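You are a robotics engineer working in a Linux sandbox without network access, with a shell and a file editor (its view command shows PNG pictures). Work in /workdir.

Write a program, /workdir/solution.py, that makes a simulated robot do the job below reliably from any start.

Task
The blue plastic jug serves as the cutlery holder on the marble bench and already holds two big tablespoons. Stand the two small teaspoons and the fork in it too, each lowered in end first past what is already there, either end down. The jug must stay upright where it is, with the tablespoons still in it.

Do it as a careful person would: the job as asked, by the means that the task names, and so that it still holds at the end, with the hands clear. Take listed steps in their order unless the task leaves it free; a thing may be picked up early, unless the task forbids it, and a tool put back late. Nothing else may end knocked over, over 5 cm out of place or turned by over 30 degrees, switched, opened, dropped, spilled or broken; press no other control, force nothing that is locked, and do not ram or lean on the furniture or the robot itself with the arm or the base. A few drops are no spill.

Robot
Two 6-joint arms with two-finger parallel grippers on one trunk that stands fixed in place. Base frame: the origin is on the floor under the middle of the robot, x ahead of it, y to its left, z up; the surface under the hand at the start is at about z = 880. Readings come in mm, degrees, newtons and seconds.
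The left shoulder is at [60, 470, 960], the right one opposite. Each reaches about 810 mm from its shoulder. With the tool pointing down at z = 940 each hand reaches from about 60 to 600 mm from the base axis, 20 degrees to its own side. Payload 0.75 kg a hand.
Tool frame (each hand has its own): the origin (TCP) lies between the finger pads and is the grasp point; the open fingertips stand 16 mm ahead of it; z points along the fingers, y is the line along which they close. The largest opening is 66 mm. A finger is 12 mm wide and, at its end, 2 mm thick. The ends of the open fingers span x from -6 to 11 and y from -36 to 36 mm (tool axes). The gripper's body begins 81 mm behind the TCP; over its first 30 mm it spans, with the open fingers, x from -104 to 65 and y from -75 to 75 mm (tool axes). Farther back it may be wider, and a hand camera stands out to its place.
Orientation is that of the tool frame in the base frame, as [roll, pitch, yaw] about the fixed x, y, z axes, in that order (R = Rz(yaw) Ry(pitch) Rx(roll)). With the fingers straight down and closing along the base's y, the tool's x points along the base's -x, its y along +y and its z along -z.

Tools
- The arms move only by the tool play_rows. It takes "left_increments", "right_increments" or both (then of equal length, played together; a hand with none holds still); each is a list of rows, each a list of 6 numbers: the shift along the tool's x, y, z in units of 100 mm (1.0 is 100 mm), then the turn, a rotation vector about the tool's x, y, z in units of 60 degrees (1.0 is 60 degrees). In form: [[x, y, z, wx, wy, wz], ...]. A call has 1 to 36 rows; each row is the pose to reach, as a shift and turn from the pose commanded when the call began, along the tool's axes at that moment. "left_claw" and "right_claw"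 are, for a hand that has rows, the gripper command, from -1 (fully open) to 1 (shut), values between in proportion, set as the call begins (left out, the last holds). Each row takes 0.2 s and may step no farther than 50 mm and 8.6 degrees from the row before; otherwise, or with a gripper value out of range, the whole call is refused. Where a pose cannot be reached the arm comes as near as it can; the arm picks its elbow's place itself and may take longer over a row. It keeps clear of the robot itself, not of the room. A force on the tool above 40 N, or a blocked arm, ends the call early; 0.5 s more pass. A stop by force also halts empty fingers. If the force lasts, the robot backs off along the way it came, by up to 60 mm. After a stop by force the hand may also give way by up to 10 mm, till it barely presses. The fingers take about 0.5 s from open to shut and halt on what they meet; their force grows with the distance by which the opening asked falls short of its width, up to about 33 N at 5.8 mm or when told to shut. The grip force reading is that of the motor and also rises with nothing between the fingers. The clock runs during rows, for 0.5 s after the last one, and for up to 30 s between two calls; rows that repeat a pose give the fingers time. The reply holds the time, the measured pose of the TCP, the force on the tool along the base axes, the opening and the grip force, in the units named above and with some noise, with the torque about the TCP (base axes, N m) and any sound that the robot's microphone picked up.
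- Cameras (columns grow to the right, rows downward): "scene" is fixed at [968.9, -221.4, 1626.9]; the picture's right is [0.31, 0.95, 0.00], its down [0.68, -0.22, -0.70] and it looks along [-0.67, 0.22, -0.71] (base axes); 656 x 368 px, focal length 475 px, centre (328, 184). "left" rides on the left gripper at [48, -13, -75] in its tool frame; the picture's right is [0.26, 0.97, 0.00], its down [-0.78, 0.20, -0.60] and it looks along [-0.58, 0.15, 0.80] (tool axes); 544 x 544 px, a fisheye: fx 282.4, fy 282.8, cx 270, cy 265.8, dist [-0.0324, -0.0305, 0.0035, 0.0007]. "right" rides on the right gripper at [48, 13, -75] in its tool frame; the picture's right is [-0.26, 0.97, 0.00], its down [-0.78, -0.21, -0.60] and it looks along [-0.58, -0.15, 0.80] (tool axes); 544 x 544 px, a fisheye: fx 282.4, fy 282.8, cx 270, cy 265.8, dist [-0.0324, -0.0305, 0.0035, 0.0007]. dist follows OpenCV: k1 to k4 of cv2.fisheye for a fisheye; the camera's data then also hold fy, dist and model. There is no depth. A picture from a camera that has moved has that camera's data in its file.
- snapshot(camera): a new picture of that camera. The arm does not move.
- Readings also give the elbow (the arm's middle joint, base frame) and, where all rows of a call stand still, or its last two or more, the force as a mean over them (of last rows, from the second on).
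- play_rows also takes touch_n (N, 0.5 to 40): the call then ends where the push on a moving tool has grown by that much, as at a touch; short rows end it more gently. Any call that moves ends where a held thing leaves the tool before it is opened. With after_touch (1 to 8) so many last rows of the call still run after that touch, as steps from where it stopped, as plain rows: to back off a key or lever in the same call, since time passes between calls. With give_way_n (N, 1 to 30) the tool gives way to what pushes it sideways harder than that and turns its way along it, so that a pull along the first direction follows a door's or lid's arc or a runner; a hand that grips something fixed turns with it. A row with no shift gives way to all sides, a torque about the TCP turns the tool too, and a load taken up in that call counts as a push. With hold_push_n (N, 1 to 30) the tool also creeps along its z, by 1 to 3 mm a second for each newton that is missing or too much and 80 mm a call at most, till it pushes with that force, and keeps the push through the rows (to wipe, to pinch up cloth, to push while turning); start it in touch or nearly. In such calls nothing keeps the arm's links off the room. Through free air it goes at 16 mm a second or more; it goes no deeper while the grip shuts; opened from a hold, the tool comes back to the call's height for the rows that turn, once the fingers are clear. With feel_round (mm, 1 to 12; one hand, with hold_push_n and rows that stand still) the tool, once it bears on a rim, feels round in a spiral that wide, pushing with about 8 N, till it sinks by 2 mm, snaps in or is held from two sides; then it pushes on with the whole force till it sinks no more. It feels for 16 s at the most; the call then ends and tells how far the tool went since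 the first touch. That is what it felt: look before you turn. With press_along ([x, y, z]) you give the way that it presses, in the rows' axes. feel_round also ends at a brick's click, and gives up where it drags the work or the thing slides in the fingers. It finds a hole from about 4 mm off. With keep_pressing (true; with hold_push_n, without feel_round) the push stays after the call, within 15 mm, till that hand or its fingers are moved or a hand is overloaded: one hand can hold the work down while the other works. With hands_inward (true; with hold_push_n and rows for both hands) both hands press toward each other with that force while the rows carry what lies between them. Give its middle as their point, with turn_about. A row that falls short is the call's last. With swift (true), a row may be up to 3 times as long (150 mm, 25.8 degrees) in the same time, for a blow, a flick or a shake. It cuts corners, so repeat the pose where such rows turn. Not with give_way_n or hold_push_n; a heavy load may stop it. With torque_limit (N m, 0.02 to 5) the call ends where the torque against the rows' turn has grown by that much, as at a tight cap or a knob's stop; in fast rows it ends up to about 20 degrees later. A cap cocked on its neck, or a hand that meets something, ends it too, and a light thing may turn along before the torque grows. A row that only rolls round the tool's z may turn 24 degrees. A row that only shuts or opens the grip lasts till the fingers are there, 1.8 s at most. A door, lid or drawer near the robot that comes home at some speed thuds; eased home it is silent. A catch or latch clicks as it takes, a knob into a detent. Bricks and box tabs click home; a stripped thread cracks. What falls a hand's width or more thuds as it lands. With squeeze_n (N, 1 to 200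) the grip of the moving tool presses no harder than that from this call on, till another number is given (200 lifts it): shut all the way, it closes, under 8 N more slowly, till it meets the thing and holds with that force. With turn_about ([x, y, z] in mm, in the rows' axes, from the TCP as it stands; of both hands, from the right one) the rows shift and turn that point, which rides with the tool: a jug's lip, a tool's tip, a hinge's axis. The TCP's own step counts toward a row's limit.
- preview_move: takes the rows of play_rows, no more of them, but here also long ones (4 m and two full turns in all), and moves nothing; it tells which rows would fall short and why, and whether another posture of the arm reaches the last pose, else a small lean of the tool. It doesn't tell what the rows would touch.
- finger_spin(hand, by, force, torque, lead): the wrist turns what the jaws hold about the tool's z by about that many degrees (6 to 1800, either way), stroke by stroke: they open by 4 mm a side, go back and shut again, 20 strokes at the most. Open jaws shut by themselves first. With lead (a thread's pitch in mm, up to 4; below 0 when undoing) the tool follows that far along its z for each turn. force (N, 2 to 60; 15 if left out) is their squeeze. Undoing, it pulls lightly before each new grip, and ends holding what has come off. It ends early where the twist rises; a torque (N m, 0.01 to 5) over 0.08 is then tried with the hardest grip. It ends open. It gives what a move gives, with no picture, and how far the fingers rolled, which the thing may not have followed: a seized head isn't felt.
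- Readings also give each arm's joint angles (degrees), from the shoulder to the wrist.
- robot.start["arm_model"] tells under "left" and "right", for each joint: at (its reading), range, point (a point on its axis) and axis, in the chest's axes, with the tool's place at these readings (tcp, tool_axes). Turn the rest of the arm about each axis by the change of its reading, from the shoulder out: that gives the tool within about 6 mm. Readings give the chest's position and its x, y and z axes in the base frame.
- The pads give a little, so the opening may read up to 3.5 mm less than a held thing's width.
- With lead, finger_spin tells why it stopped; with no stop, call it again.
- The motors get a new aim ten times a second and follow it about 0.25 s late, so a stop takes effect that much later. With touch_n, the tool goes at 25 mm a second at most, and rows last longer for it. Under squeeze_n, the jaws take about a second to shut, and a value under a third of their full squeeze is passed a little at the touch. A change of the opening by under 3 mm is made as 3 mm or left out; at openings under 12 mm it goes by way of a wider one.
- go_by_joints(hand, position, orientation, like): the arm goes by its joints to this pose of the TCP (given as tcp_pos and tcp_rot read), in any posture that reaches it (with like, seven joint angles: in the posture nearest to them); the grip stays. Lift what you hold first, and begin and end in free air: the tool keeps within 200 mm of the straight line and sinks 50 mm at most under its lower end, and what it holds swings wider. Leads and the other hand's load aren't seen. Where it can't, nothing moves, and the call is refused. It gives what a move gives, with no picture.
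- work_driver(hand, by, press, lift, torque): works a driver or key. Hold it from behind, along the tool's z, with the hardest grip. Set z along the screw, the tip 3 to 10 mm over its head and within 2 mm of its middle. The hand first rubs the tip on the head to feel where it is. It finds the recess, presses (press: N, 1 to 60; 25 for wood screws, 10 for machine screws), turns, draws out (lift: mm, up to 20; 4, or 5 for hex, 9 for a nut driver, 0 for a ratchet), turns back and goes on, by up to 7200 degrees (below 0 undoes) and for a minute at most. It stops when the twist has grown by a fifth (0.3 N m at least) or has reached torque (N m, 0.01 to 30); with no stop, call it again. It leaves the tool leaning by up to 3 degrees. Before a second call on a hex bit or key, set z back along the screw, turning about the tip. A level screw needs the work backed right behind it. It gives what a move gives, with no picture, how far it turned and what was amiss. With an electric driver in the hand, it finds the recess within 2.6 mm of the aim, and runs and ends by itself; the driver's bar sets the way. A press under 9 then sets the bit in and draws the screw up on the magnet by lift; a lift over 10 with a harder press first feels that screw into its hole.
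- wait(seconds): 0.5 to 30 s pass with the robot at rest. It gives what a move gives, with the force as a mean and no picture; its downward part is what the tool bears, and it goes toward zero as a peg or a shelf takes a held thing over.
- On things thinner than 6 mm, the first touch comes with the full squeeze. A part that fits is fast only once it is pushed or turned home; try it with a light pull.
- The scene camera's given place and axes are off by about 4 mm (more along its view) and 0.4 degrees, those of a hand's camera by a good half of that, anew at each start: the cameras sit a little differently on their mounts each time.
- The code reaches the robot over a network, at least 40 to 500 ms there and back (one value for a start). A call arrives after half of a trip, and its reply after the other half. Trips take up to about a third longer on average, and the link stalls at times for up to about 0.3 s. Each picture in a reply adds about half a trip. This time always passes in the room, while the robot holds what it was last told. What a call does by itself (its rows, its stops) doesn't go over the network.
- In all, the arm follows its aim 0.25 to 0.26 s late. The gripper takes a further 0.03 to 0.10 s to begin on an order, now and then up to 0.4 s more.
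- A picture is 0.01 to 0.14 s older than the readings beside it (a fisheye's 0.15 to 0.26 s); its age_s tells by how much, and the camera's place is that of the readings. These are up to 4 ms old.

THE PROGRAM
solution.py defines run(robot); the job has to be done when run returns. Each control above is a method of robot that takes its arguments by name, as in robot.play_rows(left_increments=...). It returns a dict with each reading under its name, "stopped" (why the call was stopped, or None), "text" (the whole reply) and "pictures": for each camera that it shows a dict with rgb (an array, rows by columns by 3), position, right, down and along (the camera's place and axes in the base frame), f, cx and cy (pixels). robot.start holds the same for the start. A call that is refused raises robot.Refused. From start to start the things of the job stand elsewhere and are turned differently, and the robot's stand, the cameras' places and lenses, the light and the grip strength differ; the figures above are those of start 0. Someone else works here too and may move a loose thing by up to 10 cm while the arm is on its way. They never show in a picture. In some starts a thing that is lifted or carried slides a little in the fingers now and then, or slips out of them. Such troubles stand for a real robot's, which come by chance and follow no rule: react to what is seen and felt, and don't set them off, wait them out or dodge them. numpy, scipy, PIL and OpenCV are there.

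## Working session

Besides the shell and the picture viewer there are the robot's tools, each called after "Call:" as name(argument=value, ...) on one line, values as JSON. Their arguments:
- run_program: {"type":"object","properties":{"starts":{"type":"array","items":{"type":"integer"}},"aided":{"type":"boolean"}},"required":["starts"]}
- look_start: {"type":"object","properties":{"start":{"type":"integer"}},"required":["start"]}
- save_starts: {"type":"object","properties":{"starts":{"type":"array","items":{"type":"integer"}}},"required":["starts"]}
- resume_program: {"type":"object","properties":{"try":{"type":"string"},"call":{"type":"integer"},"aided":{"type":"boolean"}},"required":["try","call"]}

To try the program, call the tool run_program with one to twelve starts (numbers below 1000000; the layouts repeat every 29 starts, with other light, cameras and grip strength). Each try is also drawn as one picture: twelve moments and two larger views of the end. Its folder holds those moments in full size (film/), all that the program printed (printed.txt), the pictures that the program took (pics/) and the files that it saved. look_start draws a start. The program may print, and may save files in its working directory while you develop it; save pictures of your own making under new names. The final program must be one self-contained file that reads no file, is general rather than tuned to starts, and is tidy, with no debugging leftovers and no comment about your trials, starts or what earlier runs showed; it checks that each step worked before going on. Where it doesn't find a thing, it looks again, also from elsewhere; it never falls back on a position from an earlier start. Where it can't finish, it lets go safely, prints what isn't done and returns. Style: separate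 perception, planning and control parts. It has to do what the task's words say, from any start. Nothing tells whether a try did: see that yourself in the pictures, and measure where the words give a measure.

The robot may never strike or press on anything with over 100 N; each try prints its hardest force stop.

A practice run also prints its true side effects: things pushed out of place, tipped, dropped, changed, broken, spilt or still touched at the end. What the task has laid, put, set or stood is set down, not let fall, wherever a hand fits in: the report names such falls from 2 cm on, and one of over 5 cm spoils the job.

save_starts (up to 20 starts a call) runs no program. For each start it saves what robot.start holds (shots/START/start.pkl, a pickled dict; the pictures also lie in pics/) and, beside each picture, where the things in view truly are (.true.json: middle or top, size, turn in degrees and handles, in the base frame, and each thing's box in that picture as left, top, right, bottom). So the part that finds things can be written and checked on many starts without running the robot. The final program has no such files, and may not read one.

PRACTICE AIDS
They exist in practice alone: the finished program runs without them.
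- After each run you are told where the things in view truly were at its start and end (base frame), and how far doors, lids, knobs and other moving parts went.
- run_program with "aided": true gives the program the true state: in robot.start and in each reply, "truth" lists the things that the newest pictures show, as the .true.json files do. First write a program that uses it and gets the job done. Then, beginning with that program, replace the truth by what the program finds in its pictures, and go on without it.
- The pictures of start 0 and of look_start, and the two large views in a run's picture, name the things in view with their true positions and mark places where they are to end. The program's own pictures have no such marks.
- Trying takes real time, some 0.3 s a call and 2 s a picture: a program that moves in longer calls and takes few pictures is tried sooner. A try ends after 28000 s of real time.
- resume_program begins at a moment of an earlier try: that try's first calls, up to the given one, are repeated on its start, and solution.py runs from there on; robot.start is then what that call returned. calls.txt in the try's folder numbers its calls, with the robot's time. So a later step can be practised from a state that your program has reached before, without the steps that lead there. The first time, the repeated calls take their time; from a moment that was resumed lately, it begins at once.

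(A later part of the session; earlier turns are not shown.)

View /workdir/dev/m.png

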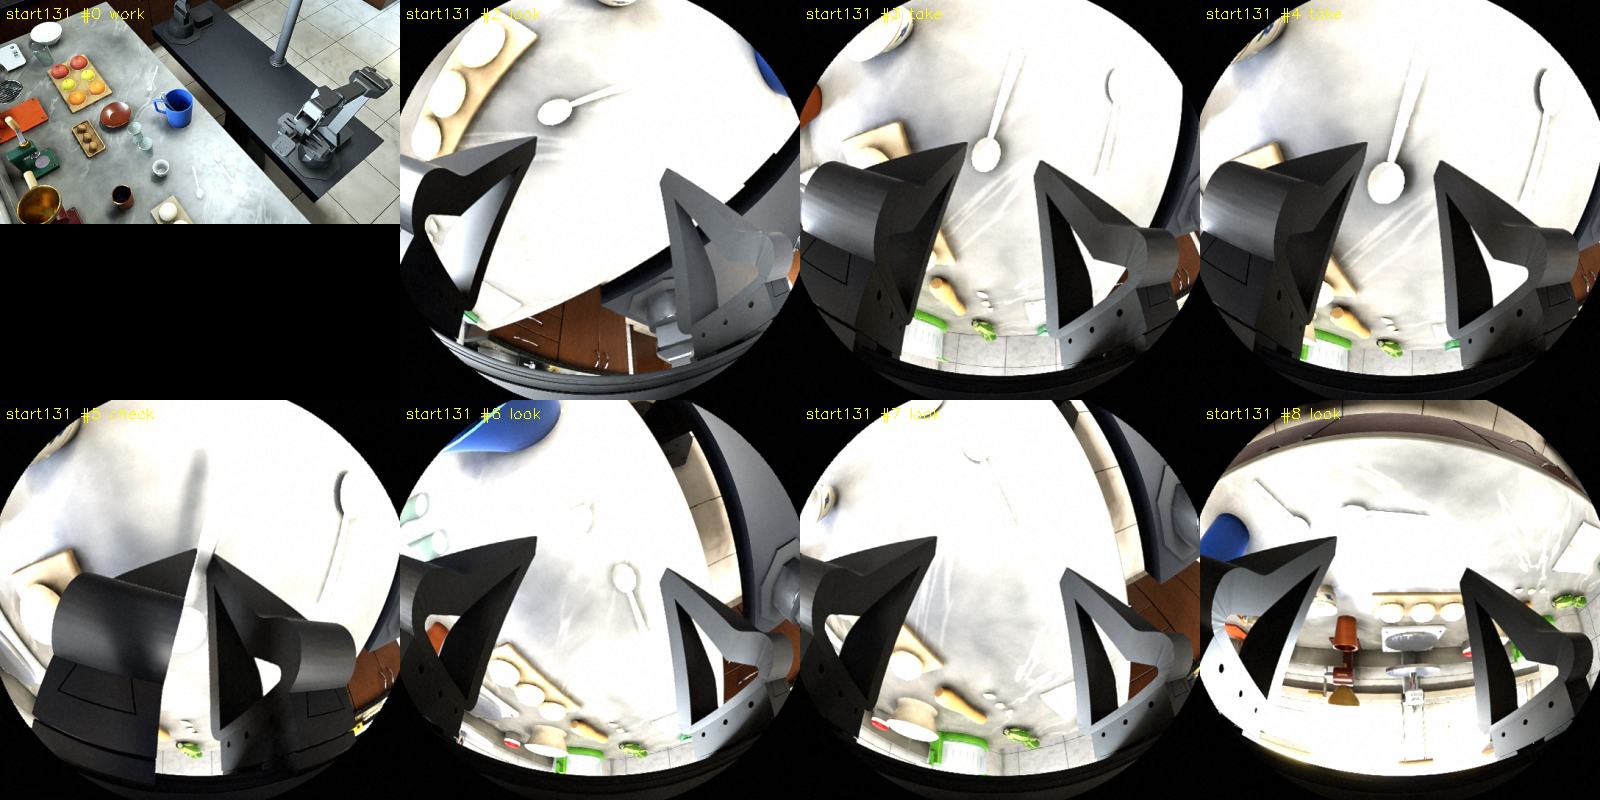

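```bash
cd /workdir; ls; wc -l src/*.py; cat src/a_head.py src/b_see.py
```

```text
dev
pics
runs
shots
solution.py
src
start0
  169 src/a_head.py
  260 src/b_see.py
  157 src/c_see2.py
  160 src/d_room.py
  173 src/f_arm.py
  116 src/g_route.py
  258 src/h_grasp.py
  193 src/m_control.py
  277 src/p_job.py
 1763 total
"""Stand two teaspoons and a fork in the blue jug that holds the tablespoons.

A piece is pinched by the edges of its handle with the tool leaning along it, so that it sticks out
ahead of the fingers.  It can then be hung end first and lowered to the jug's floor on the side
that is free.  A piece that cannot be taken that way where it lies is first laid down afresh.

Units are mm and degrees, in the base frame unless said otherwise.
"""
from collections import Counter
from dataclasses import dataclass, replace
from functools import lru_cache, partial
from itertools import product

import cv2
import numpy as np
from scipy.ndimage import distance_transform_edt, map_coordinates, maximum_filter1d, white_tophat
from scipy.optimize import least_squares
from scipy.spatial.transform import Rotation

UP = np.array([0.0, 0.0, 1.0])
BENCH_Z = 880.0
WORK_AREA = ((170.0, -620.0), (760.0, 640.0))
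REACHED_AREA = ((190.0, -520.0), (700.0, 600.0))

JUG_HEIGHT = 130.0
JUG_RIM_RADIUS = 58.0
JUG_BASE_RADIUS = 47.0
JUG_WALL = 3.0
JUG_FLOOR = 4.0
JUG_HANDLE_REACH = 107.0
JUG_HANDLE = np.array([(64, 116), (73, 116), (82, 115), (91, 113), (99, 108), (100, 95), (100, 82), (100, 69),
                       (100, 56), (98, 43), (88, 38), (77, 36), (66, 34)], float)
TABLESPOON_LENGTH = 178.0
CLUTTER_HEIGHT = 90.0

# A finger's cross sections: z, its two ends along x, and its two faces, counted outward from the pad.
FINGER = np.array([(16, -3, 11, 0, 2.5), (-38, -24, 22, 7, 24), (-45, -27, 28, 9, 30), (-55, -31, 30, 9, 33),
                   (-81, -24, 24, 9, 33)], float)


# ----------------------------------------------------------------------------------------------
# Geometry
# ----------------------------------------------------------------------------------------------

def rotation(axis, angle):
    """Rotation matrices about one coordinate axis, for an angle or an array of them."""
    angle = np.radians(angle)
    a, b = (axis + 1) % 3, (axis + 2) % 3
    matrix = np.zeros(np.shape(angle) + (3, 3))
    matrix[..., axis, axis] = 1.0
    matrix[..., a, a] = matrix[..., b, b] = np.cos(angle)
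    matrix[..., b, a], matrix[..., a, b] = np.sin(angle), -np.sin(angle)
    return matrix


rot_x, rot_y, rot_z = (partial(rotation, axis) for axis in range(3))


def transposed(matrix):
    return np.swapaxes(matrix, -1, -2)


def combinations(*values):
    """Every combination of the given values, as one flat array for each."""
    return [part.ravel().astype(float) for part in np.meshgrid(*values, indexing="ij")]


def turn(vector):
    """Rotation matrix of a rotation vector."""
    return Rotation.from_rotvec(vector, degrees=True).as_matrix()


def turn_vector(matrix):
    return Rotation.from_matrix(matrix).as_rotvec(degrees=True)


def toward(heading):
    """Level unit vectors along the given headings."""
    angle = np.radians(heading)
    return np.stack([np.cos(angle), np.sin(angle), np.zeros_like(angle)], -1)


def heading_of(vector):
    return np.degrees(np.arctan2(vector[..., 1], vector[..., 0]))


def wrap(angle):
    return (angle + 180.0) % 360.0 - 180.0


def level_distance(a, b):
    return np.linalg.norm(np.asarray(a)[..., :2] - np.asarray(b)[..., :2], axis=-1)


@dataclass(frozen=True)
class Pose:
    """Position and axes of the tool; both may be stacks of many."""
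    position: np.ndarray
    axes: np.ndarray

    def __getitem__(self, index):
        return Pose(self.position[index], self.axes[index])

    @staticmethod
    def putting(tool_point, at, axes):
        """The pose with these axes that has a point of the tool at a given place."""
        return Pose(at - axes @ np.asarray(tool_point, float), axes)

    def place(self, tool_points):
        return self.position[..., None, :] + tool_points @ transposed(self.axes)

    def shifted(self, by):
        return Pose(self.position + by, self.axes)

    def untwisted(self, twist):
        """The pose to command so that a tool with this twist truly has this one."""
        return Pose(self.position, turn(twist).T @ self.axes)


def leaning_tool(heading, lean):
    """Tool axes with the fingers leaning from straight down toward a heading, camera behind them."""
    return rot_z(heading) @ rot_y(180.0 - np.asarray(lean))


def finger_corners(z, opening, side, pad=0.0):
    """The four corners of one finger's cross section, grown by pad, at places along the tool's z."""
    low, high, inner, outer = (np.interp(-z, -FINGER[:, 0], bound) for bound in FINGER[:, 1:].T)
    return np.stack([np.c_[x, side * (opening / 2 + out), z]
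                     for x in (low - pad, high + pad) for out in (inner - pad, outer + pad)], 1)


@dataclass(frozen=True, eq=False)
class Shape:
    """Outline of a thing: points, their outward normals and the part that each belongs to."""
    name: str
    length: float
    solid_length: float
    points: np.ndarray
    normals: np.ndarray
    parts: np.ndarray


def cutlery_shape(name, solid_length, handle, head, notches=()):
    """Outline of a flat piece from its half width along its length, handle end first.

    Its parts are the two sides of the handle, those of the head, and the handle's end.  That end and
    the notches between tines get more points than their share: they tell how far along a place is.
    """
    x, half = np.array(handle + head, float).T
    arc = np.r_[0, np.cumsum(np.hypot(np.diff(x), np.diff(half)))]
    at = np.r_[np.arange(0.25, arc[1] - 1.0, 0.5), np.arange(arc[1] + 1.5, arc[-1], 2.5)]
    side, ahead = (np.c_[np.interp(s, arc, x), np.interp(s, arc, half)] for s in (at, at + 0.1))
    normal = np.r_[(ahead - side)[:, ::-1] * [-1, 1], np.tile([1.0, 0.0], (len(notches), 1))]
    normal /= np.linalg.norm(normal, axis=1, keepdims=True)
    part = np.r_[np.select([at < arc[1], side[:, 0] > handle[-1][0]], [4, 2], 0), np.full(len(notches), 2)]
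    points, normals = (np.c_[np.r_[values, values * [1, -1]], np.zeros(2 * len(values))]
                       for values in (np.vstack([side, *notches]), normal))
    return Shape(name, x[-1] - x[0], solid_length, points, normals, np.r_[part, np.minimum(part + 1, 4)])


TEASPOON = cutlery_shape("teaspoon", 124.0, [(-65, 0), (-65, 5.5), (26, 2.7)],
                         [(45.2 - 19.8 * np.cos(a), 14 * np.sin(a)) for a in np.linspace(0.4, np.pi, 14)])
FORK = cutlery_shape("fork", 192.0, [(-96, 0), (-96, 5.7), (30, 3)], [(45, 11), (75, 11), (96, 9.3)],
                     [(58.3, y) for y in (0.1, 0.4, 0.7, 5.6, 5.9, 6.2, 6.4, 6.7, 7.0)])
TEASPOON_BOWL = np.concatenate([toward(np.arange(0, 360, 18)) * [19.5 * size, 14 * size, 0]
                                + [105, 0, 6 * size ** 2 - 3.5] for size in (1.0, 0.75, 0.4)])
PIECE_Z = 4.0
RIM_NORMALS = toward(np.arange(0.0, 360.0, 3.0))
JUG_RIM = Shape("rim", 2 * JUG_RIM_RADIUS, 0.0, JUG_RIM_RADIUS * RIM_NORMALS, RIM_NORMALS, np.zeros(120, int))


# ----------------------------------------------------------------------------------------------
# Perception
# ----------------------------------------------------------------------------------------------

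EDGE_CONTRAST = 4.0
HAND_SPREAD = (40, 40, 7, 20, 3, 3, 3)
SCENE_SPREAD = (40, 40, 4, 20, 0.01, 0.01, 0.01)
DESCENT_SPREAD = (8, 8, 7, 0.01, 2.5, 2.5, 0.7)
RIM_SPREAD = (40, 40, 6, 0.01, 0.7, 0.7, 0.7)
SURE_SCORE = 0.5
SECTORS = np.arange(0.0, 360.0, 3.0)


class Camera:
    """Where a camera is and how it maps points to pixels.

    A hand's camera is truly turned by some degrees about the TCP (the pivot) from where it is
    read; that unknown turn is called the twist.
    """

    def __init__(self, data, pivot=None):
        self.position = np.array(data["position"], float)
        self.axes = np.array([data["right"], data["down"], data["along"]], float)
        self.focal = np.array([data["f"], data.get("fy", data["f"])])
        self.centre = np.array([data["cx"], data["cy"]])
        self.distortion = data.get("dist")
        self.pivot = self.position if pivot is None else pivot

    def project(self, points, twist=None):
        points = np.asarray(points, float)
        if twist is not None:
            points = self.pivot + (points - self.pivot) @ turn(twist)
        local = (points - self.position) @ self.axes.T
        if self.distortion is None:
            scale = 1.0 / np.maximum(local[..., 2], 1e-6)
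        else:
            radius = np.hypot(local[..., 0], local[..., 1]) + 1e-9
            angle = np.minimum(np.arctan2(radius, local[..., 2]), 1.4)
            scale = angle * np.polyval([*self.distortion[::-1], 1.0], angle ** 2) / radius
        return self.centre + self.focal * local[..., :2] * scale[..., None]


class View(Camera):
    """A picture with its camera; `usable` leaves out the lens's dark border and the fingers."""

    def __init__(self, picture, hand_pose=None, opening=None):
        super().__init__(picture, None if hand_pose is None else hand_pose.position)
        self.rgb = np.ascontiguousarray(picture["rgb"][..., :3], np.float32)
        self.grey = self.rgb.mean(axis=2)
        self.white = np.percentile(self.grey, 99.8)
        self.on_hand = hand_pose is not None
        self.spread = HAND_SPREAD if self.on_hand else SCENE_SPREAD
        usable = np.zeros(self.grey.shape, np.uint8)
        usable[2:-2, 2:-2] = 1
        if self.on_hand:
            rows, columns = np.indices(usable.shape)
            usable[np.hypot(columns - self.centre[0], rows - self.centre[1]) > 272] = 0
            z = np.array([20.0, 8, -5, -18, -28, -38, -45, -50, -55, -62, -70, -81])
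            palm = np.stack([np.c_[np.full(11, -30.0), np.linspace(-75, 75, 11), np.full(11, height)]
                             for height in (-71.0, -90.0)], 1)
            for sections in (palm, *(finger_corners(z, opening, side, 1.2) for side in (-1, 1))):
                pixels = self.project(hand_pose.place(sections)).astype(np.int32)
                for pair in zip(pixels, pixels[1:]):
                    cv2.fillConvexPoly(usable, cv2.convexHull(np.concatenate(pair)), 0)
        self.usable = usable

    @staticmethod
    def sample(image, pixels):
        flat = pixels.reshape(len(pixels), -1, 2).astype(np.float32)
        values = cv2.remap(image, flat[..., 0], flat[..., 1], cv2.INTER_LINEAR)
        return values.reshape(pixels.shape[:-1] + image.shape[2:])

    def shows(self, pixels):
        return self.sample(self.usable, pixels) > 0


class Grid:
    """Square cells over a level rectangle; rows run along x and columns along y."""

    def __init__(self, low, high, cell, z):
        self.low, self.cell = np.array(low[:2], float), cell
        x, y = np.meshgrid(np.arange(low[0], high[0], cell), np.arange(low[1], high[1], cell),
                           indexing="ij")
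        self.points = np.stack([x, y, np.full_like(x, z)], -1)

    def read(self, values, points):
        index = (np.asarray(points)[..., :2] - self.low) / self.cell
        return map_coordinates(values, np.moveaxis(index, -1, 0), order=1, mode="nearest")


@dataclass
class Piece:
    """A piece of cutlery lying level; its heading runs from the handle to the head."""
    shape: Shape
    centre: np.ndarray
    heading: float
    score: float = 0.0

    def at(self, from_handle_end):
        offset = np.asarray(from_handle_end, float)[..., None] - self.shape.length / 2
        return self.centre + offset * toward(self.heading)

    def spine(self):
        return self.at(np.linspace(0, self.shape.length, 13))

    def distance(self, points):
        along = (np.asarray(points) - self.centre) @ toward(self.heading)
        return level_distance(points, self.at(np.clip(along + self.shape.length / 2, 0, self.shape.length)))


class OutlineFit:
    """Place of a level outline and the camera's twist, from the edges in one or more views.

    The views of one fit are taken with the hand in much the same posture, so they share the twist.
    The state is position (3), heading and twist (3).
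    """

    def __init__(self, guess, spread, twist=(0.0, 0.0, 0.0)):
        self.shape = guess.shape
        self.state = np.r_[guess.centre, guess.heading, twist]
        self.prior, self.spread = np.r_[self.state[:4], 0.0, 0.0, 0.0], np.array(spread, float)
        self.matches = []

    centre = property(lambda self: self.state[:3].copy())
    heading = property(lambda self: self.state[3])
    twist = property(lambda self: self.state[4:].copy())
    piece = property(lambda self: Piece(self.shape, self.centre, self.heading))

    @staticmethod
    def pixels(view, state, points):
        return view.project(state[:3] + points @ rot_z(state[3]).T, state[4:])

    def add(self, view, image, reaches=(6.0, 4.0, 2.5, 2.0)):
        """Take in one more view; returns for each outline point how well an edge bears it out."""
        image = cv2.GaussianBlur(image, (0, 0), 0.7)
        self.matches.append(None)
        for reach in reaches:
            self.matches[-1] = self._match(view, image, reach)[0]
            self.state = least_squares(self._misfit, self.state, x_scale=self.spread, max_nfev=12).x
        return self._match(view, image, 2.0)[1]

    def _match(self, view, image, reach):
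        points, normals = self.shape.points, self.shape.normals
        at = self.pixels(view, self.state, points)
        tangent = self.pixels(view, self.state, points + 0.1 * np.cross(UP, normals)) - at
        tangent /= np.linalg.norm(tangent, axis=1, keepdims=True)
        across = tangent[:, ::-1] * [-1, 1]
        steps = np.arange(-reach - 0.5, reach + 0.75, 0.25)
        probe = at[:, None] + steps[:, None] * across[:, None]
        profile, shown = view.sample(image, probe), view.shows(probe)
        slope = np.maximum(profile[:, :-4] - profile[:, 4:], 0) * (shown[:, :-4] & shown[:, 4:])
        steps = steps[2:-2]
        best = np.argmax(slope * np.exp(-0.5 * (steps / reach) ** 2), axis=1)
        contrast = slope[np.arange(len(best)), best]
        edge = at + steps[best, None] * across
        askew = np.diff(view.sample(image, edge[:, None] + [[-0.5], [0.5]] * tangent[:, None]))[:, 0]
        strength = contrast ** 2 / (contrast ** 2 + 4 * askew ** 2 + EDGE_CONTRAST ** 2)
        seen = shown.mean(axis=1) > 0.4
        support = np.where(shown.all(axis=1), strength * np.exp(-0.5 * (steps[best] / 1.0) ** 2), np.nan)
        return (view, points[seen], edge[seen], across[seen], strength[seen]), support

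    def _misfit(self, state):
        misfit = [(state - self.prior) / self.spread]
        for view, points, edge, across, strength in self.matches:
            gap = np.sum((self.pixels(view, state, points) - edge) * across, axis=1)
            misfit.append(0.7 * np.sqrt(strength) * gap / (1 + gap ** 2) ** 0.25)
        return np.concatenate(misfit)


def edge_field(view, image, grid, twist=None):
    """Edges of an image laid on the grid, as the two parts of a gradient that is cut to unit length."""
    pixels = view.project(grid.points, twist)
    top = cv2.GaussianBlur(view.sample(image, pixels), (0, 0), 0.6)
    valid = cv2.erode(view.shows(pixels).astype(np.uint8), np.ones((3, 3), np.uint8))
    dx, dy = np.gradient(top)
    weight = valid / np.sqrt(dx ** 2 + dy ** 2 + (1.5 * EDGE_CONTRAST) ** 2)
    return [cv2.GaussianBlur(part * weight, (0, 0), 0.5) for part in (dx, dy)]


def outline_kernels(shape, heading, cell):
    points = shape.points @ rot_z(heading).T / cell
    inward = -shape.normals @ rot_z(heading).T
    half = np.ceil(np.abs(points[:, :2]).max(axis=0)).astype(int) + 1
    corner = np.floor(points[:, :2]).astype(int)
    kernels = np.zeros((2, *(2 * half + 1)), np.float32)
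    for step in product((0, 1), repeat=2):
        share = np.prod(1 - np.abs(points[:, :2] - corner - step), axis=1) / len(points)
        for kernel, value in zip(kernels, inward.T):
            np.add.at(kernel, tuple((corner + half + step).T), share * value)
    return kernels


def outline_guesses(edges, grid, shape, headings, count):
    """The places on the grid where the shape's outline best matches the edges."""
    best = np.full(grid.points.shape[:2], -1.0, np.float32)
    best_heading = np.zeros_like(best)
    for heading in headings:
        score = sum(cv2.filter2D(channel, -1, kernel, borderType=cv2.BORDER_CONSTANT)
                    for channel, kernel in zip(edges, outline_kernels(shape, heading, grid.cell)))
        best_heading[score > best] = heading
        best = np.maximum(best, score)
    peaks = np.argwhere((best == cv2.dilate(best, np.ones((13, 13), np.uint8))) & (best > 0.1))
    peaks = sorted(map(tuple, peaks), key=lambda peak: -best[peak])[:count]
    return [Piece(shape, grid.points[p].copy(), float(best_heading[p]), float(best[p])) for p in peaks]


def fit_piece(fit, view, *reaches):
    """Take a view into a piece's fit and tell how well it is borne out.

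    The piece must be bright and on marble, and all of its parts must show.  Points that are hidden,
    or lost in a glare that is wider than a handle, count for a little.
    """
    shape, support = fit.shape, fit.add(view, view.grey, *reaches)
    shown = np.isfinite(support)
    if shown.sum() < 10:
        return 0.0
    points = shape.points + np.multiply.outer([-1.5, 2.5, 2.5], shape.normals)
    points[2, :, 1] += 6.0 * np.sign(shape.points[:, 1])
    inside, outside, beside = view.sample(view.grey, fit.pixels(view, fit.state, points)) / view.white
    support = np.where(shown, np.maximum(support, 0.4 * (np.minimum(outside, beside) > 0.93)), 0.3)
    by_part = [support[shape.parts == part].mean() for part in np.unique(shape.parts)]
    brightness = np.percentile(inside[shown], 30) / 0.8, np.percentile(outside[shown], 30) / 0.42
    return (0.6 * support.mean() + 0.4 * min(by_part)) * np.prod(np.minimum(brightness, 1.0))


def find_pieces(view, low, high):
    """What may be cutlery lying on the bench within a rectangle, the surest first."""
    grid = Grid(low, high, 1.6, BENCH_Z + PIECE_Z)
    edges = edge_field(view, view.grey, grid)
    found = []
    for shape in (TEASPOON, FORK):
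        for guess in outline_guesses(edges, grid, shape, np.arange(0, 360, 3.0), 16):
            found.append(replace(guess, score=fit_piece(OutlineFit(guess, view.spread), view)))
    kept = []
    for piece in sorted(found, key=lambda p: -p.score):
        if all(np.median(other.distance(piece.spine())) > 8 for other in kept):
            kept.append(piece)
    return kept


def track_piece(view, piece, pitch_axis, earlier=None):
    """Score and fit of a piece near its expected place in a slanting view, where the twist tells most.

    An earlier fit of the same piece, from much the same posture, is carried on.
    """
    reach = np.abs(piece.spine() - piece.centre).max(axis=0) + 70
    grid = Grid(piece.centre - reach, piece.centre + reach, 1.6, BENCH_Z + PIECE_Z)
    fits = [(0.0, None)]
    for twist in np.outer([0.0, -3.0, 3.0, -6.0, 6.0], pitch_axis):
        edges = edge_field(view, view.grey, grid, twist)
        for guess in outline_guesses(edges, grid, piece.shape, piece.heading + np.arange(-18, 19, 2.0), 2):
            fit = OutlineFit(guess, HAND_SPREAD, twist)
            if earlier is not None:
                fit.matches = list(earlier.matches)
            fits.append((fit_piece(fit, view, (8.0, 5.0, 2.5, 2.0)), fit))
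    if earlier is not None:
        fits.append((fit_piece(earlier, view, (14.0, 8.0, 4.0, 2.5, 2.0)), earlier))
    return max(fits, key=lambda scored: scored[0])
```

```bash
cd /workdir; cat src/p_job.py
```

```text
# ----------------------------------------------------------------------------------------------
# The job
# ----------------------------------------------------------------------------------------------

class Job:
    MAX_MOVES = 24

    def __init__(self, robot):
        self.robot = robot
        self.arms = {hand: Arm(robot, hand) for hand in ("left", "right")}
        self.room = Room()
        self.missing = Counter({TEASPOON: 2, FORK: 1})
        self.searched_out = set()
        self.hints = []
        self.parked = set()
        self.taken_from = None
        self.spent_spots = []
        self.failures = Counter()

    # Looking

    def park(self, *hands):
        for hand in set(hands or self.arms) - self.parked:
            arm = self.arms[hand]
            arm.go(arm.rest_joints, self.room)
            self.parked.add(hand)

    def use(self, hand):
        """The arm to work with, once the other one is out of its way."""
        self.park(*(set(self.arms) - {hand}))
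        self.parked.discard(hand)
        return self.arms[hand]

    def look(self, plan):
        """A view from whichever arm has the better plan for it, or None if neither has one."""
        plans = [(found[0] + 0.5 * (hand in self.parked), hand, found[1]) for hand, arm in self.arms.items()
                 if (found := plan(replace(arm.body, opening=FULL_OPENING), self.room, arm.joints))]
        if not plans:
            return None
        _, hand, joints = min(plans, key=lambda found: found[0])
        arm = self.use(hand)
        arm.go(joints, self.room)
        if arm.body.opening < FULL_OPENING:
            arm.grip(FULL_OPENING)
        view = arm.look()
        self.room.take_in(view)
        return view

    def look_at_scene(self):
        """Find the jug, the bare bench and likely pieces with the fixed camera."""
        self.park()
        view = View(self.robot.snapshot(camera="scene")["pictures"]["scene"])
        self.room.note_jug(find_jug(view))
        self.room.take_in(view)
        self.hints = [piece for piece in find_pieces(view, *REACHED_AREA) if self.room.may_hold(piece)]

    def look_into_jug(self):
        """Find the rim, and the sectors that the handle and the cutlery take up."""
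        for sideways_cost in (1.0, 0.1):
            jug = self.room.jug
            view = jug and self.look(partial(plan_jug_look, sideways_cost=sideways_cost))
            rim = view and fit_rim(view, jug.rim, 120)
            if rim:
                self.room.note_jug(np.r_[rim.centre[:2], BENCH_Z])
                jug.note_sectors(stem_sectors(view, rim), handle_sectors(view, rim))
                jug.occupied = occupied_sectors(view, rim)
                if not jug.stems.all():
                    return
            self.look_at_scene()
            for target in self.room.sweep():
                if self.room.jug is None and (view := self.look(partial(plan_bench_look, target=target))):
                    self.room.note_jug(find_jug(view))
        raise Setback("the jug's rim and the tablespoons in it were not found")

    def look_for(self, shape, target, slants=(0.0, 170.0)):
        """Look for a shape round a place, from above and then from the side, where the glare falls elsewhere."""
        for slant in slants:
            view = self.look(partial(plan_bench_look, target=target, slant=slant))
            seen = [] if view is None else find_pieces(view, target - 210, target + 210)
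            seen = [piece for piece in seen if piece.score > SURE_SCORE and self.room.may_hold(piece)]
            self.room.note_pieces(seen, target)
            if seen := [piece for piece in seen if piece.shape is shape]:
                return min(seen, key=lambda piece: level_distance(piece.centre, target))
        return None

    def search(self, shape, everywhere):
        """A piece of this shape, just seen from close by; None if there is none."""
        known = [piece.centre for piece in self.room.pieces if piece.shape is shape]
        hinted = [hint.centre for hint in self.hints if hint.shape is shape and hint.score > 0.35][:3]
        places = known + hinted + (self.room.sweep() if everywhere else [])
        for index, target in enumerate(places):
            if any(level_distance(target, earlier) < 40 for earlier in places[:index]):
                continue
            piece = self.look_for(shape, target) if index < len(known + hinted) else self.look_for(shape, target, [0])
            if piece and level_distance(piece.centre, target) > 110:
                piece = self.look_for(shape, piece.centre)
            if piece:
                return piece
        return None

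    def next_piece(self):
        """The piece to work on, teaspoons first; None once a last look finds the bench clear of them."""
        for shape in self.missing:
            if self.missing[shape] > 0 and shape not in self.searched_out:
                if piece := self.search(shape, everywhere=True):
                    return piece
                self.searched_out.add(shape)
        self.look_at_scene()
        self.hints = [hint for hint in self.hints if hint.score > 0.4]
        return next(filter(None, (self.search(shape, everywhere=False) for shape in self.missing)), None)

    # Handling

    def take(self, arm, piece, grasp):
        """Come down on the piece, correcting by the hand's camera, pinch it and lift it."""
        arm.grip(GRASP_OPENING, rows=1)
        above = grasp.look_pose(piece.centre, piece.heading, LOOK_HEIGHTS[0])
        arm.go(arm.kinematics.solve(above), self.room)
        score, fit = track_piece(arm.look(), piece, above.axes[:, 1])
        if score < 0.4 or level_distance(fit.centre, piece.centre) > 45:
            raise Setback(f"the {piece.shape.name} is not where it was")
        arm.slide(grasp.look_pose(fit.centre, fit.heading, LOOK_HEIGHTS[1]).untwisted(fit.twist), 16.0)
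        score, fit = track_piece(arm.look(), fit.piece, above.axes[:, 1], fit)
        if score < 0.3 or np.abs(fit.twist).max() > 11:
            raise Setback(f"the {piece.shape.name} was lost from view")
        pose = grasp.pose(fit.centre, fit.heading).untwisted(fit.twist)
        arm.come_down(pose)
        arm.touch_down(pose)
        if grasp.roll:
            arm.grip(ROLLED_OPENING)
            arm.touch_down(pose)
        self.room.note_pieces([], piece.centre, within=1.0)
        self.taken_from = fit.piece
        arm.pinch(grasp.hold())
        if not arm.holds():
            arm.let_go(GRASP_OPENING)
        arm.slide(pose.shifted(45 * UP), 8.0, free=False)
        arm.check_hold()

    def lay_down(self, arm, spot):
        """Set what the arm holds down on the bench and leave it."""
        pose = arm.body.hold.grasp.pose(spot.centre, spot.heading)
        arm.go(arm.kinematics.solve(pose.shifted(45 * UP)), self.room)
        arm.come_down(pose)
        arm.touch_down(pose)
        arm.let_go()
        self.room.note_pieces([spot], spot.centre, within=1.0)
        arm.slide(pose.shifted(60 * UP), free=False)

    def choose_placing(self, arm):
        placing = plan_placing(arm.body, self.room, arm.body.hold)
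        if placing is None:
            raise Setback(f"there is no way into the jug for the {arm.body.hold.shape.name}")
        return placing

    def sight_rim(self, arm, entry):
        """The rim as the carrying hand sees it on its way to an entry posture."""
        for sideways_cost, travel_cost in ((0.1, 1 / 15), (1.0, 1 / 100)):
            if look := plan_jug_look(arm.body, self.room, entry, sideways_cost, travel_cost):
                arm.go(look[1], self.room)
                view, expected = arm.look(), self.room.jug.rim
                if rim := fit_rim(view, expected, 30) or fit_rim(view, expected, 130):
                    if level_distance(rim.centre, expected) < 30:
                        return rim
                    self.room.note_jug(np.r_[rim.centre[:2], BENCH_Z])
                    break
        raise Setback("the jug is not where it was")

    def carry_to_jug(self, arm):
        """Hang what the arm holds over the jug; returns its way in and the rim as this hand sees it."""
        body, placing = arm.body, self.choose_placing(arm)
        rim = self.sight_rim(arm, placing.joints(body, self.room.jug.rim, ENTRY_HEIGHT))
        arm.go(placing.joints(body, rim.centre, ENTRY_HEIGHT), self.room)
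        arm.check_hold()
        if pivot := find_pivot(arm.look(), arm.pose, body.hold):
            body.hold = body.hold.pivoted(pivot)
            placing = self.choose_placing(arm)
            arm.go(placing.joints(body, rim.centre, ENTRY_HEIGHT), self.room)
        return placing, rim.piece

    def lower_into_jug(self, arm, placing, rim):
        """Lower what the arm holds to the jug's floor, steering by the rim."""
        fit = OutlineFit(rim, DESCENT_SPREAD)
        for start, stop in zip(DESCENT_STOPS, DESCENT_STOPS[1:]):
            view = arm.look()
            fit.add(view, blue_excess(view), (24.0, 12.0, 6.0, 3.0, 2.0))
            heights = np.r_[np.linspace(start, stop, int((start - stop) / 8) + 2)[1:], 0.0]
            way = placing.joints(arm.body, fit.centre, heights, fit.twist)
            arm.follow(way[:-1])
            arm.check_hold()
        arm.touch_down(arm.kinematics.pose(way[-1]), give=10.0, push=2.0, up=UP + placing.slope)
        arm.lean_over(placing.side)
        arm.check_hold()

    def stand_in_jug(self, arm):
        """Stand what the arm holds in the jug, and see that it leans on the wall there."""
        jug, shape = self.room.jug, arm.body.hold.shape
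        placing, rim = self.carry_to_jug(arm)
        self.lower_into_jug(arm, placing, rim)
        arm.let_go()
        self.missing[shape] -= 1
        before = jug.occupied
        jug.add(placing.resting(shape, placing.side))
        arm.withdraw()
        self.look_into_jug()
        side = new_side(before, jug.occupied, placing.side)
        if side is None:
            print(f"A {shape.name} was let go in the jug but does not show; looking for it round the jug.")
            self.look_for(shape, jug.foot)
            return
        if abs(wrap(side - placing.side)) > 15:
            jug.replace_last(placing.resting(shape, side))
        print(f"A {shape.name} stands in the jug.")

    def empty_hands(self):
        """Lay what may still be held on a free spot near where it was taken from."""
        for hand, arm in self.arms.items():
            if arm.body.hold is not None:
                holder = arm.body, arm.body.hold.grasp
                spot = plan_spot(self.room, self.taken_from, holder, holder, [])
                self.lay_down(self.use(hand), spot[1] if spot else self.taken_from)

    def work_on(self, piece):
        bodies = {hand: arm.body for hand, arm in self.arms.items()}
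        move = plan_move(bodies, self.room, piece, self.spent_spots, self.failures)
        if move is None:
            raise Setback(f"the {piece.shape.name} cannot be taken where it lies")
        arm = self.use(move.hand)
        self.failures[approach(move.hand, move.grasp)] += 1
        self.take(arm, piece, move.grasp)
        if move.spot is None:
            self.stand_in_jug(arm)
            self.spent_spots, self.failures = [], Counter()
        else:
            self.lay_down(arm, move.spot)
            self.spent_spots.append(move.spot)
            self.failures[approach(move.hand, move.grasp)] -= 1

    def work(self):
        self.room.note_jug(find_jug(View(self.robot.start["pictures"]["scene"])))
        for arm in self.arms.values():
            arm.rear_up()
        troubled = True
        for _ in range(self.MAX_MOVES):
            try:
                if troubled:
                    self.empty_hands()
                    self.look_at_scene()
                    self.look_into_jug()
                    troubled = False
                piece = self.next_piece()
                if piece is None:
                    break
                self.work_on(piece)
            except Setback as setback:
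                print(f"Setback: {setback}.")
                troubled = True

    def finish(self):
        """Leave the hands empty and clear, and say what is not done."""
        for step in (self.empty_hands, self.park):
            try:
                step()
            except Setback as setback:
                print(f"Setback: {setback}.")
        undone = [f"{count} {shape.name}" for shape, count in self.missing.items() if count > 0]
        print("Not seen to stand in the jug: " + " and ".join(undone) + "." if undone else "All three are in the jug.")


def run(robot):
    job = Job(robot)
    try:
        job.work()
    finally:
        job.finish()
```

```bash
cd /workdir; cat src/c_see2.py src/d_room.py
```

```text
def disc(radius):
    return cv2.getStructuringElement(cv2.MORPH_ELLIPSE, (2 * int(round(radius)) + 1,) * 2)


def blueness(view):
    """0 on grey things, about 1 on the jug, whether lit or shaded."""
    red, green, blue = cv2.GaussianBlur(view.rgb, (0, 0), 0.6).transpose(2, 0, 1)
    return np.clip(2.0 * (blue - np.maximum(red, 0.9 * green)) / (blue + 12.0), 0.0, 1.0)


def find_jug(view):
    """Foot of the jug's axis, where both its base and its mouth would lie on blue; None if unseen."""
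    blue = cv2.morphologyEx(((blueness(view) > 0.6) * view.usable).astype(np.float32), cv2.MORPH_CLOSE, disc(3))
    cover = 0.0
    for height, radius in ((0.0, JUG_BASE_RADIUS), (JUG_HEIGHT, JUG_RIM_RADIUS)):
        grid = Grid(*WORK_AREA, 2.0, BENCH_Z + height)
        kernel = disc(radius / grid.cell).astype(np.float32)
        cover = cover + cv2.filter2D(view.sample(blue, view.project(grid.points)), -1, kernel / kernel.sum()) / 2
    if cover.max() < 0.6:
        return None
    return np.r_[grid.points[cover > cover.max() - 0.01][:, :2].mean(axis=0), BENCH_Z]


def blue_excess(view):
    return 0.3 * (view.rgb[..., 2] - view.rgb[..., 0])


def fit_rim(view, near, reach):
    """Fit of the jug's rim within reach of a place, or None if it does not show there."""
    blue = blue_excess(view)
    span = reach + JUG_RIM_RADIUS + 10
    grid = Grid(near - span, near + span, 3.0, near[2])
    fits = []
    for guess in outline_guesses(edge_field(view, blue, grid), grid, JUG_RIM, [0.0], 3):
        fit = OutlineFit(guess, RIM_SPREAD)
        support = fit.add(view, blue, (10.0, 6.0, 3.0, 2.0))
        borne_out = np.nansum(support) > max(10, 0.4 * np.isfinite(support).sum())
        if borne_out and np.linalg.norm(fit.centre - near) < reach:
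            fits.append((np.nansum(support), fit))
    return max(fits, key=lambda scored: scored[0])[1] if fits else None


def sector_points(radii, heights):
    """Points at the given radii and heights over the jug's foot, in a row for each sector."""
    return toward(SECTORS)[:, None] * np.reshape(radii, (-1, 1)) + np.multiply.outer(heights, UP)


def sample_sectors(view, rim, image, radii, heights):
    pixels = view.project(rim.centre - JUG_HEIGHT * UP + sector_points(radii, heights), rim.twist)
    return np.where(view.shows(pixels), view.sample(image, pixels), np.nan)


def paleness(view):
    red, _, blue = cv2.GaussianBlur(view.rgb, (0, 0), 0.6).transpose(2, 0, 1)
    return red / (blue + 30)


def stem_sectors(view, rim):
    """Sectors where something pale, and narrower than a sheen, runs from inside the jug up to its rim."""
    pale = sample_sectors(view, rim, paleness(view), np.arange(44.0, 55.0, 2.0), JUG_HEIGHT)
    pale = white_tophat(np.nan_to_num(pale), (15, 1), mode="wrap")
    strength = maximum_filter1d(pale, 3, axis=0, mode="wrap").min(axis=1)
    return strength > max(0.1, 0.25 * strength.max())


def occupied_sectors(view, rim):
    """Sectors where a pale handle leans toward the jug's wall, whether or not it reaches the rim."""
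    pale = np.nan_to_num(sample_sectors(view, rim, paleness(view), np.linspace(38, 49, 7), np.linspace(88, 118, 7)))
    ridge = pale - (np.roll(pale, 5, axis=0) + np.roll(pale, -5, axis=0)) / 2
    return np.median(maximum_filter1d(ridge, 3, axis=0, mode="wrap"), axis=1) > 0.13


def new_side(before, after, expected):
    """The side nearest to the expected one that has become occupied, or None."""
    fresh = SECTORS[after & ~maximum_filter1d(before, 7, mode="wrap")]
    if len(fresh) < 2:
        return None
    nearest = fresh[np.abs(wrap(fresh - expected)).argmin()]
    offsets = wrap(fresh - nearest)
    return nearest + offsets[np.abs(offsets) < 25].mean()


def handle_sectors(view, rim):
    """Sectors where the blue of a handle shows beside the jug."""
    blue = (blueness(view) > 0.7).astype(np.float32)
    body = sector_points([JUG_RIM_RADIUS + 5, JUG_BASE_RADIUS + 10], [0.0, -JUG_HEIGHT]).reshape(-1, 3)
    cv2.fillConvexPoly(blue, cv2.convexHull(view.project(rim.centre + body, rim.twist).astype(np.int32)), 0.0)
    shown = np.nansum(sample_sectors(view, rim, blue, *JUG_HANDLE.T), axis=1)
    return shown > max(3.0, 0.8 * shown.max())


def pale_contrast(view, points):
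    """How much paler the outline round some points is than the blue about it."""
    outline = cv2.convexHull(np.round(8 * view.project(points)).astype(np.int32))
    zones = np.zeros_like(view.usable)
    cv2.polylines(zones, [outline], True, 1, 6, shift=3)
    cv2.fillConvexPoly(zones, outline, 2, shift=3)
    around, inside = (view.rgb[..., 0][zones * view.usable == zone] for zone in (1, 2))
    if min(len(around), len(inside)) < 25:
        return 0.0
    return (inside.mean() - around.mean()) * min(1.0, np.sqrt(len(inside) / 90))


def pivot_by_bowl(view, pose, hold):
    contrast, pitch = max((pale_contrast(view, hold.pivoted(pitch, yaw).place(pose, TEASPOON_BOWL)), pitch)
                          for pitch, yaw in product(range(-10, 21), range(-5, 6)))
    return pitch if contrast > 15 and abs(pitch) > 1 else 0


def pivot_by_handle(view, pose, hold):
    """Edges of either sign count, so their directions are doubled, as the squares of complex numbers."""
    down, right = np.gradient(cv2.GaussianBlur(view.grey, (0, 0), 1.2))
    edges = (right + 1j * down) ** 2 / (right ** 2 + down ** 2 + 4.0) * view.usable
    edges = cv2.GaussianBlur(np.dstack([edges.real, edges.imag]).astype(np.float32), (0, 0), 2.5)
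    points = hold.shape.points + [hold.shape.length / 2, 0.0, -1.5]
    near_end = points[:, 0] < 48
    points = points[near_end] - np.outer(np.arange(-12, 29, 1.5), [1, 0, 0])[:, None]
    outlines = points, points + 0.1 * np.cross(UP, hold.shape.normals[near_end])

    def support(turned):
        at, ahead = (view.project(turned.place(pose, outline)) for outline in outlines)
        along = np.angle((ahead - at) @ [1, 1j])
        return np.max(-(view.sample(edges, at) @ [1, 1j] * np.exp(-2j * along)).real.mean(axis=1))

    score, pitch = max((support(hold.pivoted(pitch, yaw)), pitch)
                       for pitch, yaw in product(range(-8, 27), range(-7, 8)))
    return pitch if score > 0.4 and pitch > 4 else 0


def find_pivot(view, pose, hold):
    """By how much a piece held over the jug has turned about the pinch; 0 if that does not show.

    A teaspoon's bowl shows against the jug's blue; of the fork, the handle's end is near the camera.
    """
    return (pivot_by_bowl if hold.shape is TEASPOON else pivot_by_handle)(view, pose, hold)


def bare_bench(view, grid):
    """Cells where the view shows plain marble; veins and cutlery, thin and bright, count as such."""
    pixels = view.project(grid.points)
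    seen = view.shows(pixels)
    rgb = view.sample(cv2.GaussianBlur(view.rgb, (0, 0), 1.0), pixels) + 8.0
    light = rgb.mean(axis=2)
    tint = cv2.GaussianBlur(np.dstack([rgb[..., 0] - rgb[..., 2], 2 * rgb[..., 1] - rgb[..., 0] - rgb[..., 2]])
                            / light[..., None], (0, 0), 1.0)
    likely = seen & (light > 0.75 * np.percentile(light[seen], 75)) & (np.abs(tint).max(axis=2) < 0.3)
    if likely.sum() < 500:
        return np.zeros_like(seen)
    off_tint = np.abs(tint - np.median(tint[likely], axis=0)) / [0.13, 0.055]
    level = np.log(cv2.morphologyEx(light, cv2.MORPH_OPEN, disc(16 / grid.cell)))
    step = np.hypot(*np.gradient(cv2.GaussianBlur(level, (0, 0), 0.8))) / grid.cell
    bare = seen & (off_tint.max(axis=2) < 1) & (light > 0.5 * np.median(light[likely])) & (step < 0.022)
    bare = cv2.morphologyEx(bare.astype(np.uint8), cv2.MORPH_OPEN, disc(14 / grid.cell))
    count, label, stats, _ = cv2.connectedComponentsWithStats(bare)
    return (bare > 0) & (stats[:, cv2.CC_STAT_AREA] * grid.cell ** 2 > 9000)[label]


def crowding(apart):
    """What it costs to lean two pieces toward sides that are this far apart."""
    return 8 * shortfall(np.abs(wrap(apart)), 75, 0)


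class Jug:
    """The jug as an obstacle.  Until it has been looked into, every sector counts as taken."""

    FIELD_LOW, FIELD_SHAPE, FIELD_CELL = np.array([-171.0, -171.0, 0.0]), (115, 115, 92), 3.0

    def __init__(self, foot):
        self.foot, self.added, self.taken_sides = foot, [], []
        self.occupied = np.ones(len(SECTORS), bool)
        self.set_sectors(self.occupied, self.occupied)

    @property
    def rim(self):
        return self.foot + JUG_HEIGHT * UP

    def set_sectors(self, stems, handle):
        """A stem stands for a tablespoon, steep or slanting; where no handle showed, the stems hide it."""
        self.stems, self.handle = stems, handle
        outline = np.concatenate([np.linspace(a, b, 5) for a, b in zip(JUG_HANDLE, JUG_HANDLE[1:])])
        points = [sector_points(*(outline + [out, 0]).T)[handle if handle.any() else stems] + UP * up
                  for out in (-3, 4) for up in (-3, 4)]
        for foot_radius, across in product(np.arange(-12.0, 30.0, 6.0), np.arange(-18.0, 19.0, 3.0)):
            run = np.array([JUG_RIM_RADIUS - 5 - foot_radius, JUG_HEIGHT])
            along = np.arange(0, TABLESPOON_LENGTH, 3.0)
            along = along[(across == 0) | (np.hypot((along - 30) / 30, across / 19) < 1)]
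            line = [foot_radius, JUG_FLOOR] + np.outer(along, run / np.linalg.norm(run))
            points.append((sector_points(*line.T) + across * toward(SECTORS + 90)[:, None])[stems])
        points = np.concatenate([part.reshape(-1, 3) for part in points + self.added])
        free = np.ones(self.FIELD_SHAPE, bool)
        free[tuple(np.round((points - self.FIELD_LOW) / self.FIELD_CELL).astype(int).T)] = False
        self.field = (distance_transform_edt(free) * self.FIELD_CELL - 2.0).astype(np.float32)

    def note_sectors(self, stems, handle):
        """Take in what a look has shown; once pieces have been added, only stems near the known ones count."""
        if self.added:
            stems, handle = stems & maximum_filter1d(self.stems, 25, mode="wrap"), self.handle
        if stems.any():
            self.set_sectors(stems, handle)

    def add(self, points):
        """Count in a piece that now stands in the jug, given by points over its foot."""
        self.added.append(points)
        self.taken_sides.append(heading_of(points[points[:, 2].argmax()]))
        self.set_sectors(self.stems, self.handle)

    def replace_last(self, points):
        del self.added[-1], self.taken_sides[-1]
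        self.add(points)

    def side_costs(self, sides):
        """What it costs to lean a piece toward these sides, for the nearness of those that are taken."""
        to_stems = np.abs(wrap(SECTORS[self.stems] - sides[:, None])).min(axis=1)
        return 8 * shortfall(to_stems, 85, 35) + sum(crowding(sides - taken) for taken in self.taken_sides)

    def wall_distance(self, points):
        radius, height = level_distance(points, self.foot), points[..., 2] - self.foot[2]
        wall_height = np.clip(height, 0, JUG_HEIGHT)
        wall_radius = np.interp(wall_height, [0, JUG_HEIGHT], [JUG_BASE_RADIUS, JUG_RIM_RADIUS]) - JUG_WALL / 2
        return np.hypot(radius - wall_radius, height - wall_height) - JUG_WALL / 2

    def cutlery_distance(self, points):
        """Distance to what stands in the jug, and to its handle."""
        index = np.moveaxis((points - self.foot - self.FIELD_LOW) / self.FIELD_CELL, -1, 0)
        return map_coordinates(self.field, index, order=1, cval=1000.0)

    def distance(self, points):
        return np.minimum(self.wall_distance(points), self.cutlery_distance(points))


class Room:
    """What is known of the bench: where it is bare, the jug, and the pieces that lie about."""

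    def __init__(self):
        self.grid = Grid(*WORK_AREA, 3.0, BENCH_Z)
        self.votes = np.zeros(self.grid.points.shape[:2])
        self.jug, self.pieces = None, []
        self.front_edge = WORK_AREA[0][0]
        self.to_clutter = np.full(self.votes.shape, 1000.0)

    def take_in(self, view):
        """Let one more view vote on where the bench is bare; where the jug's blue hides it, it has no say."""
        pixels = view.project(self.grid.points)
        hidden = view.sample(cv2.dilate((blueness(view) > 0.6).astype(np.uint8), disc(4)), pixels) > 0
        seen, bare = view.shows(pixels) & ~hidden, bare_bench(view, self.grid)
        first_view = not self.votes.any()
        self.votes += np.where(bare, 1.0, -1.0) * seen * (1.0 if view.on_hand else 0.6)
        if view.on_hand or first_view:
            self._find_front_edge(view, seen, bare)
        self.update_clutter()

    def _find_front_edge(self, view, seen, bare):
        first, columns = bare.argmax(axis=0), np.arange(bare.shape[1])
        edge = self.grid.points[first, columns]
        valid = (first > 5) & seen[first - 5, columns] & ((self.votes > 0).argmax(axis=0) > first - 25)
        if view.on_hand:
            valid &= np.abs(edge[:, 1] - view.position[1]) < 200
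        if valid.sum() > 30:
            self.front_edge = np.median(edge[valid, 0])

    def note_jug(self, foot):
        if foot is not None and self.jug is None:
            self.jug = Jug(foot)
        elif foot is not None:
            self.jug.foot = foot

    def note_pieces(self, seen, around, within=100.0):
        """Replace the pieces known near a place, and earlier sightings of the same ones, by those seen now."""
        self.pieces = seen + [old for old in self.pieces if level_distance(old.centre, around) > within
                              and all(np.median(new.distance(old.spine())) > 30 for new in seen)]
        self.update_clutter()

    def may_hold(self, piece):
        """Whether a piece could lie there: on the bench, mostly on bare marble, and not under the jug."""
        spine = piece.spine()
        return (self.to_front_edge(piece.centre) > -20 and np.median(self.grid.read(self.to_clutter, spine)) > -25
                and (self.jug is None or piece.distance(self.jug.foot) > JUG_BASE_RADIUS - 10))

    def sweep(self):
        """Places from which the whole bench within reach is seen, row by row."""
        (_, right), (far, left) = REACHED_AREA
        rows = np.arange(self.front_edge + 90, far - 40, 160)
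        sides = np.linspace(left - 80, right + 80, 7)
        return [np.array([x, y, BENCH_Z]) for row, x in enumerate(rows) for y in sides[::(-1) ** row]]

    def update_clutter(self):
        points = self.grid.points
        known = (self.votes > 0) | (self.to_front_edge(points) < 30)
        for piece in self.pieces:
            known |= piece.distance(points) < 35
        if self.jug is not None:
            known |= level_distance(points, self.jug.foot) < JUG_HANDLE_REACH
        self.to_clutter = (distance_transform_edt(known) - distance_transform_edt(~known)) * self.grid.cell

    def to_front_edge(self, points):
        return points[..., 0] - self.front_edge

    def clutter_distance(self, points):
        out, over = self.grid.read(self.to_clutter, points), points[..., 2] - BENCH_Z - CLUTTER_HEIGHT
        return np.hypot(np.maximum(out, 0), np.maximum(over, 0)) + np.minimum(np.maximum(out, over), 0)

    def things_distance(self, points):
        distance = self.clutter_distance(points)
        return distance if self.jug is None else np.minimum(distance, self.jug.distance(points))

    def distance(self, points):
        return np.minimum(self.things_distance(points), points[..., 2] - BENCH_Z)

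    def pieces_distance(self, points, besides):
        over = np.maximum(points[..., 2] - BENCH_Z - 2 * PIECE_Z, 0)
        distance = np.full(over.shape, 1000.0)
        for piece in self.pieces:
            if piece is not besides:
                distance = np.minimum(distance, np.hypot(np.maximum(piece.distance(points) - 12, 0), over))
        return distance
```

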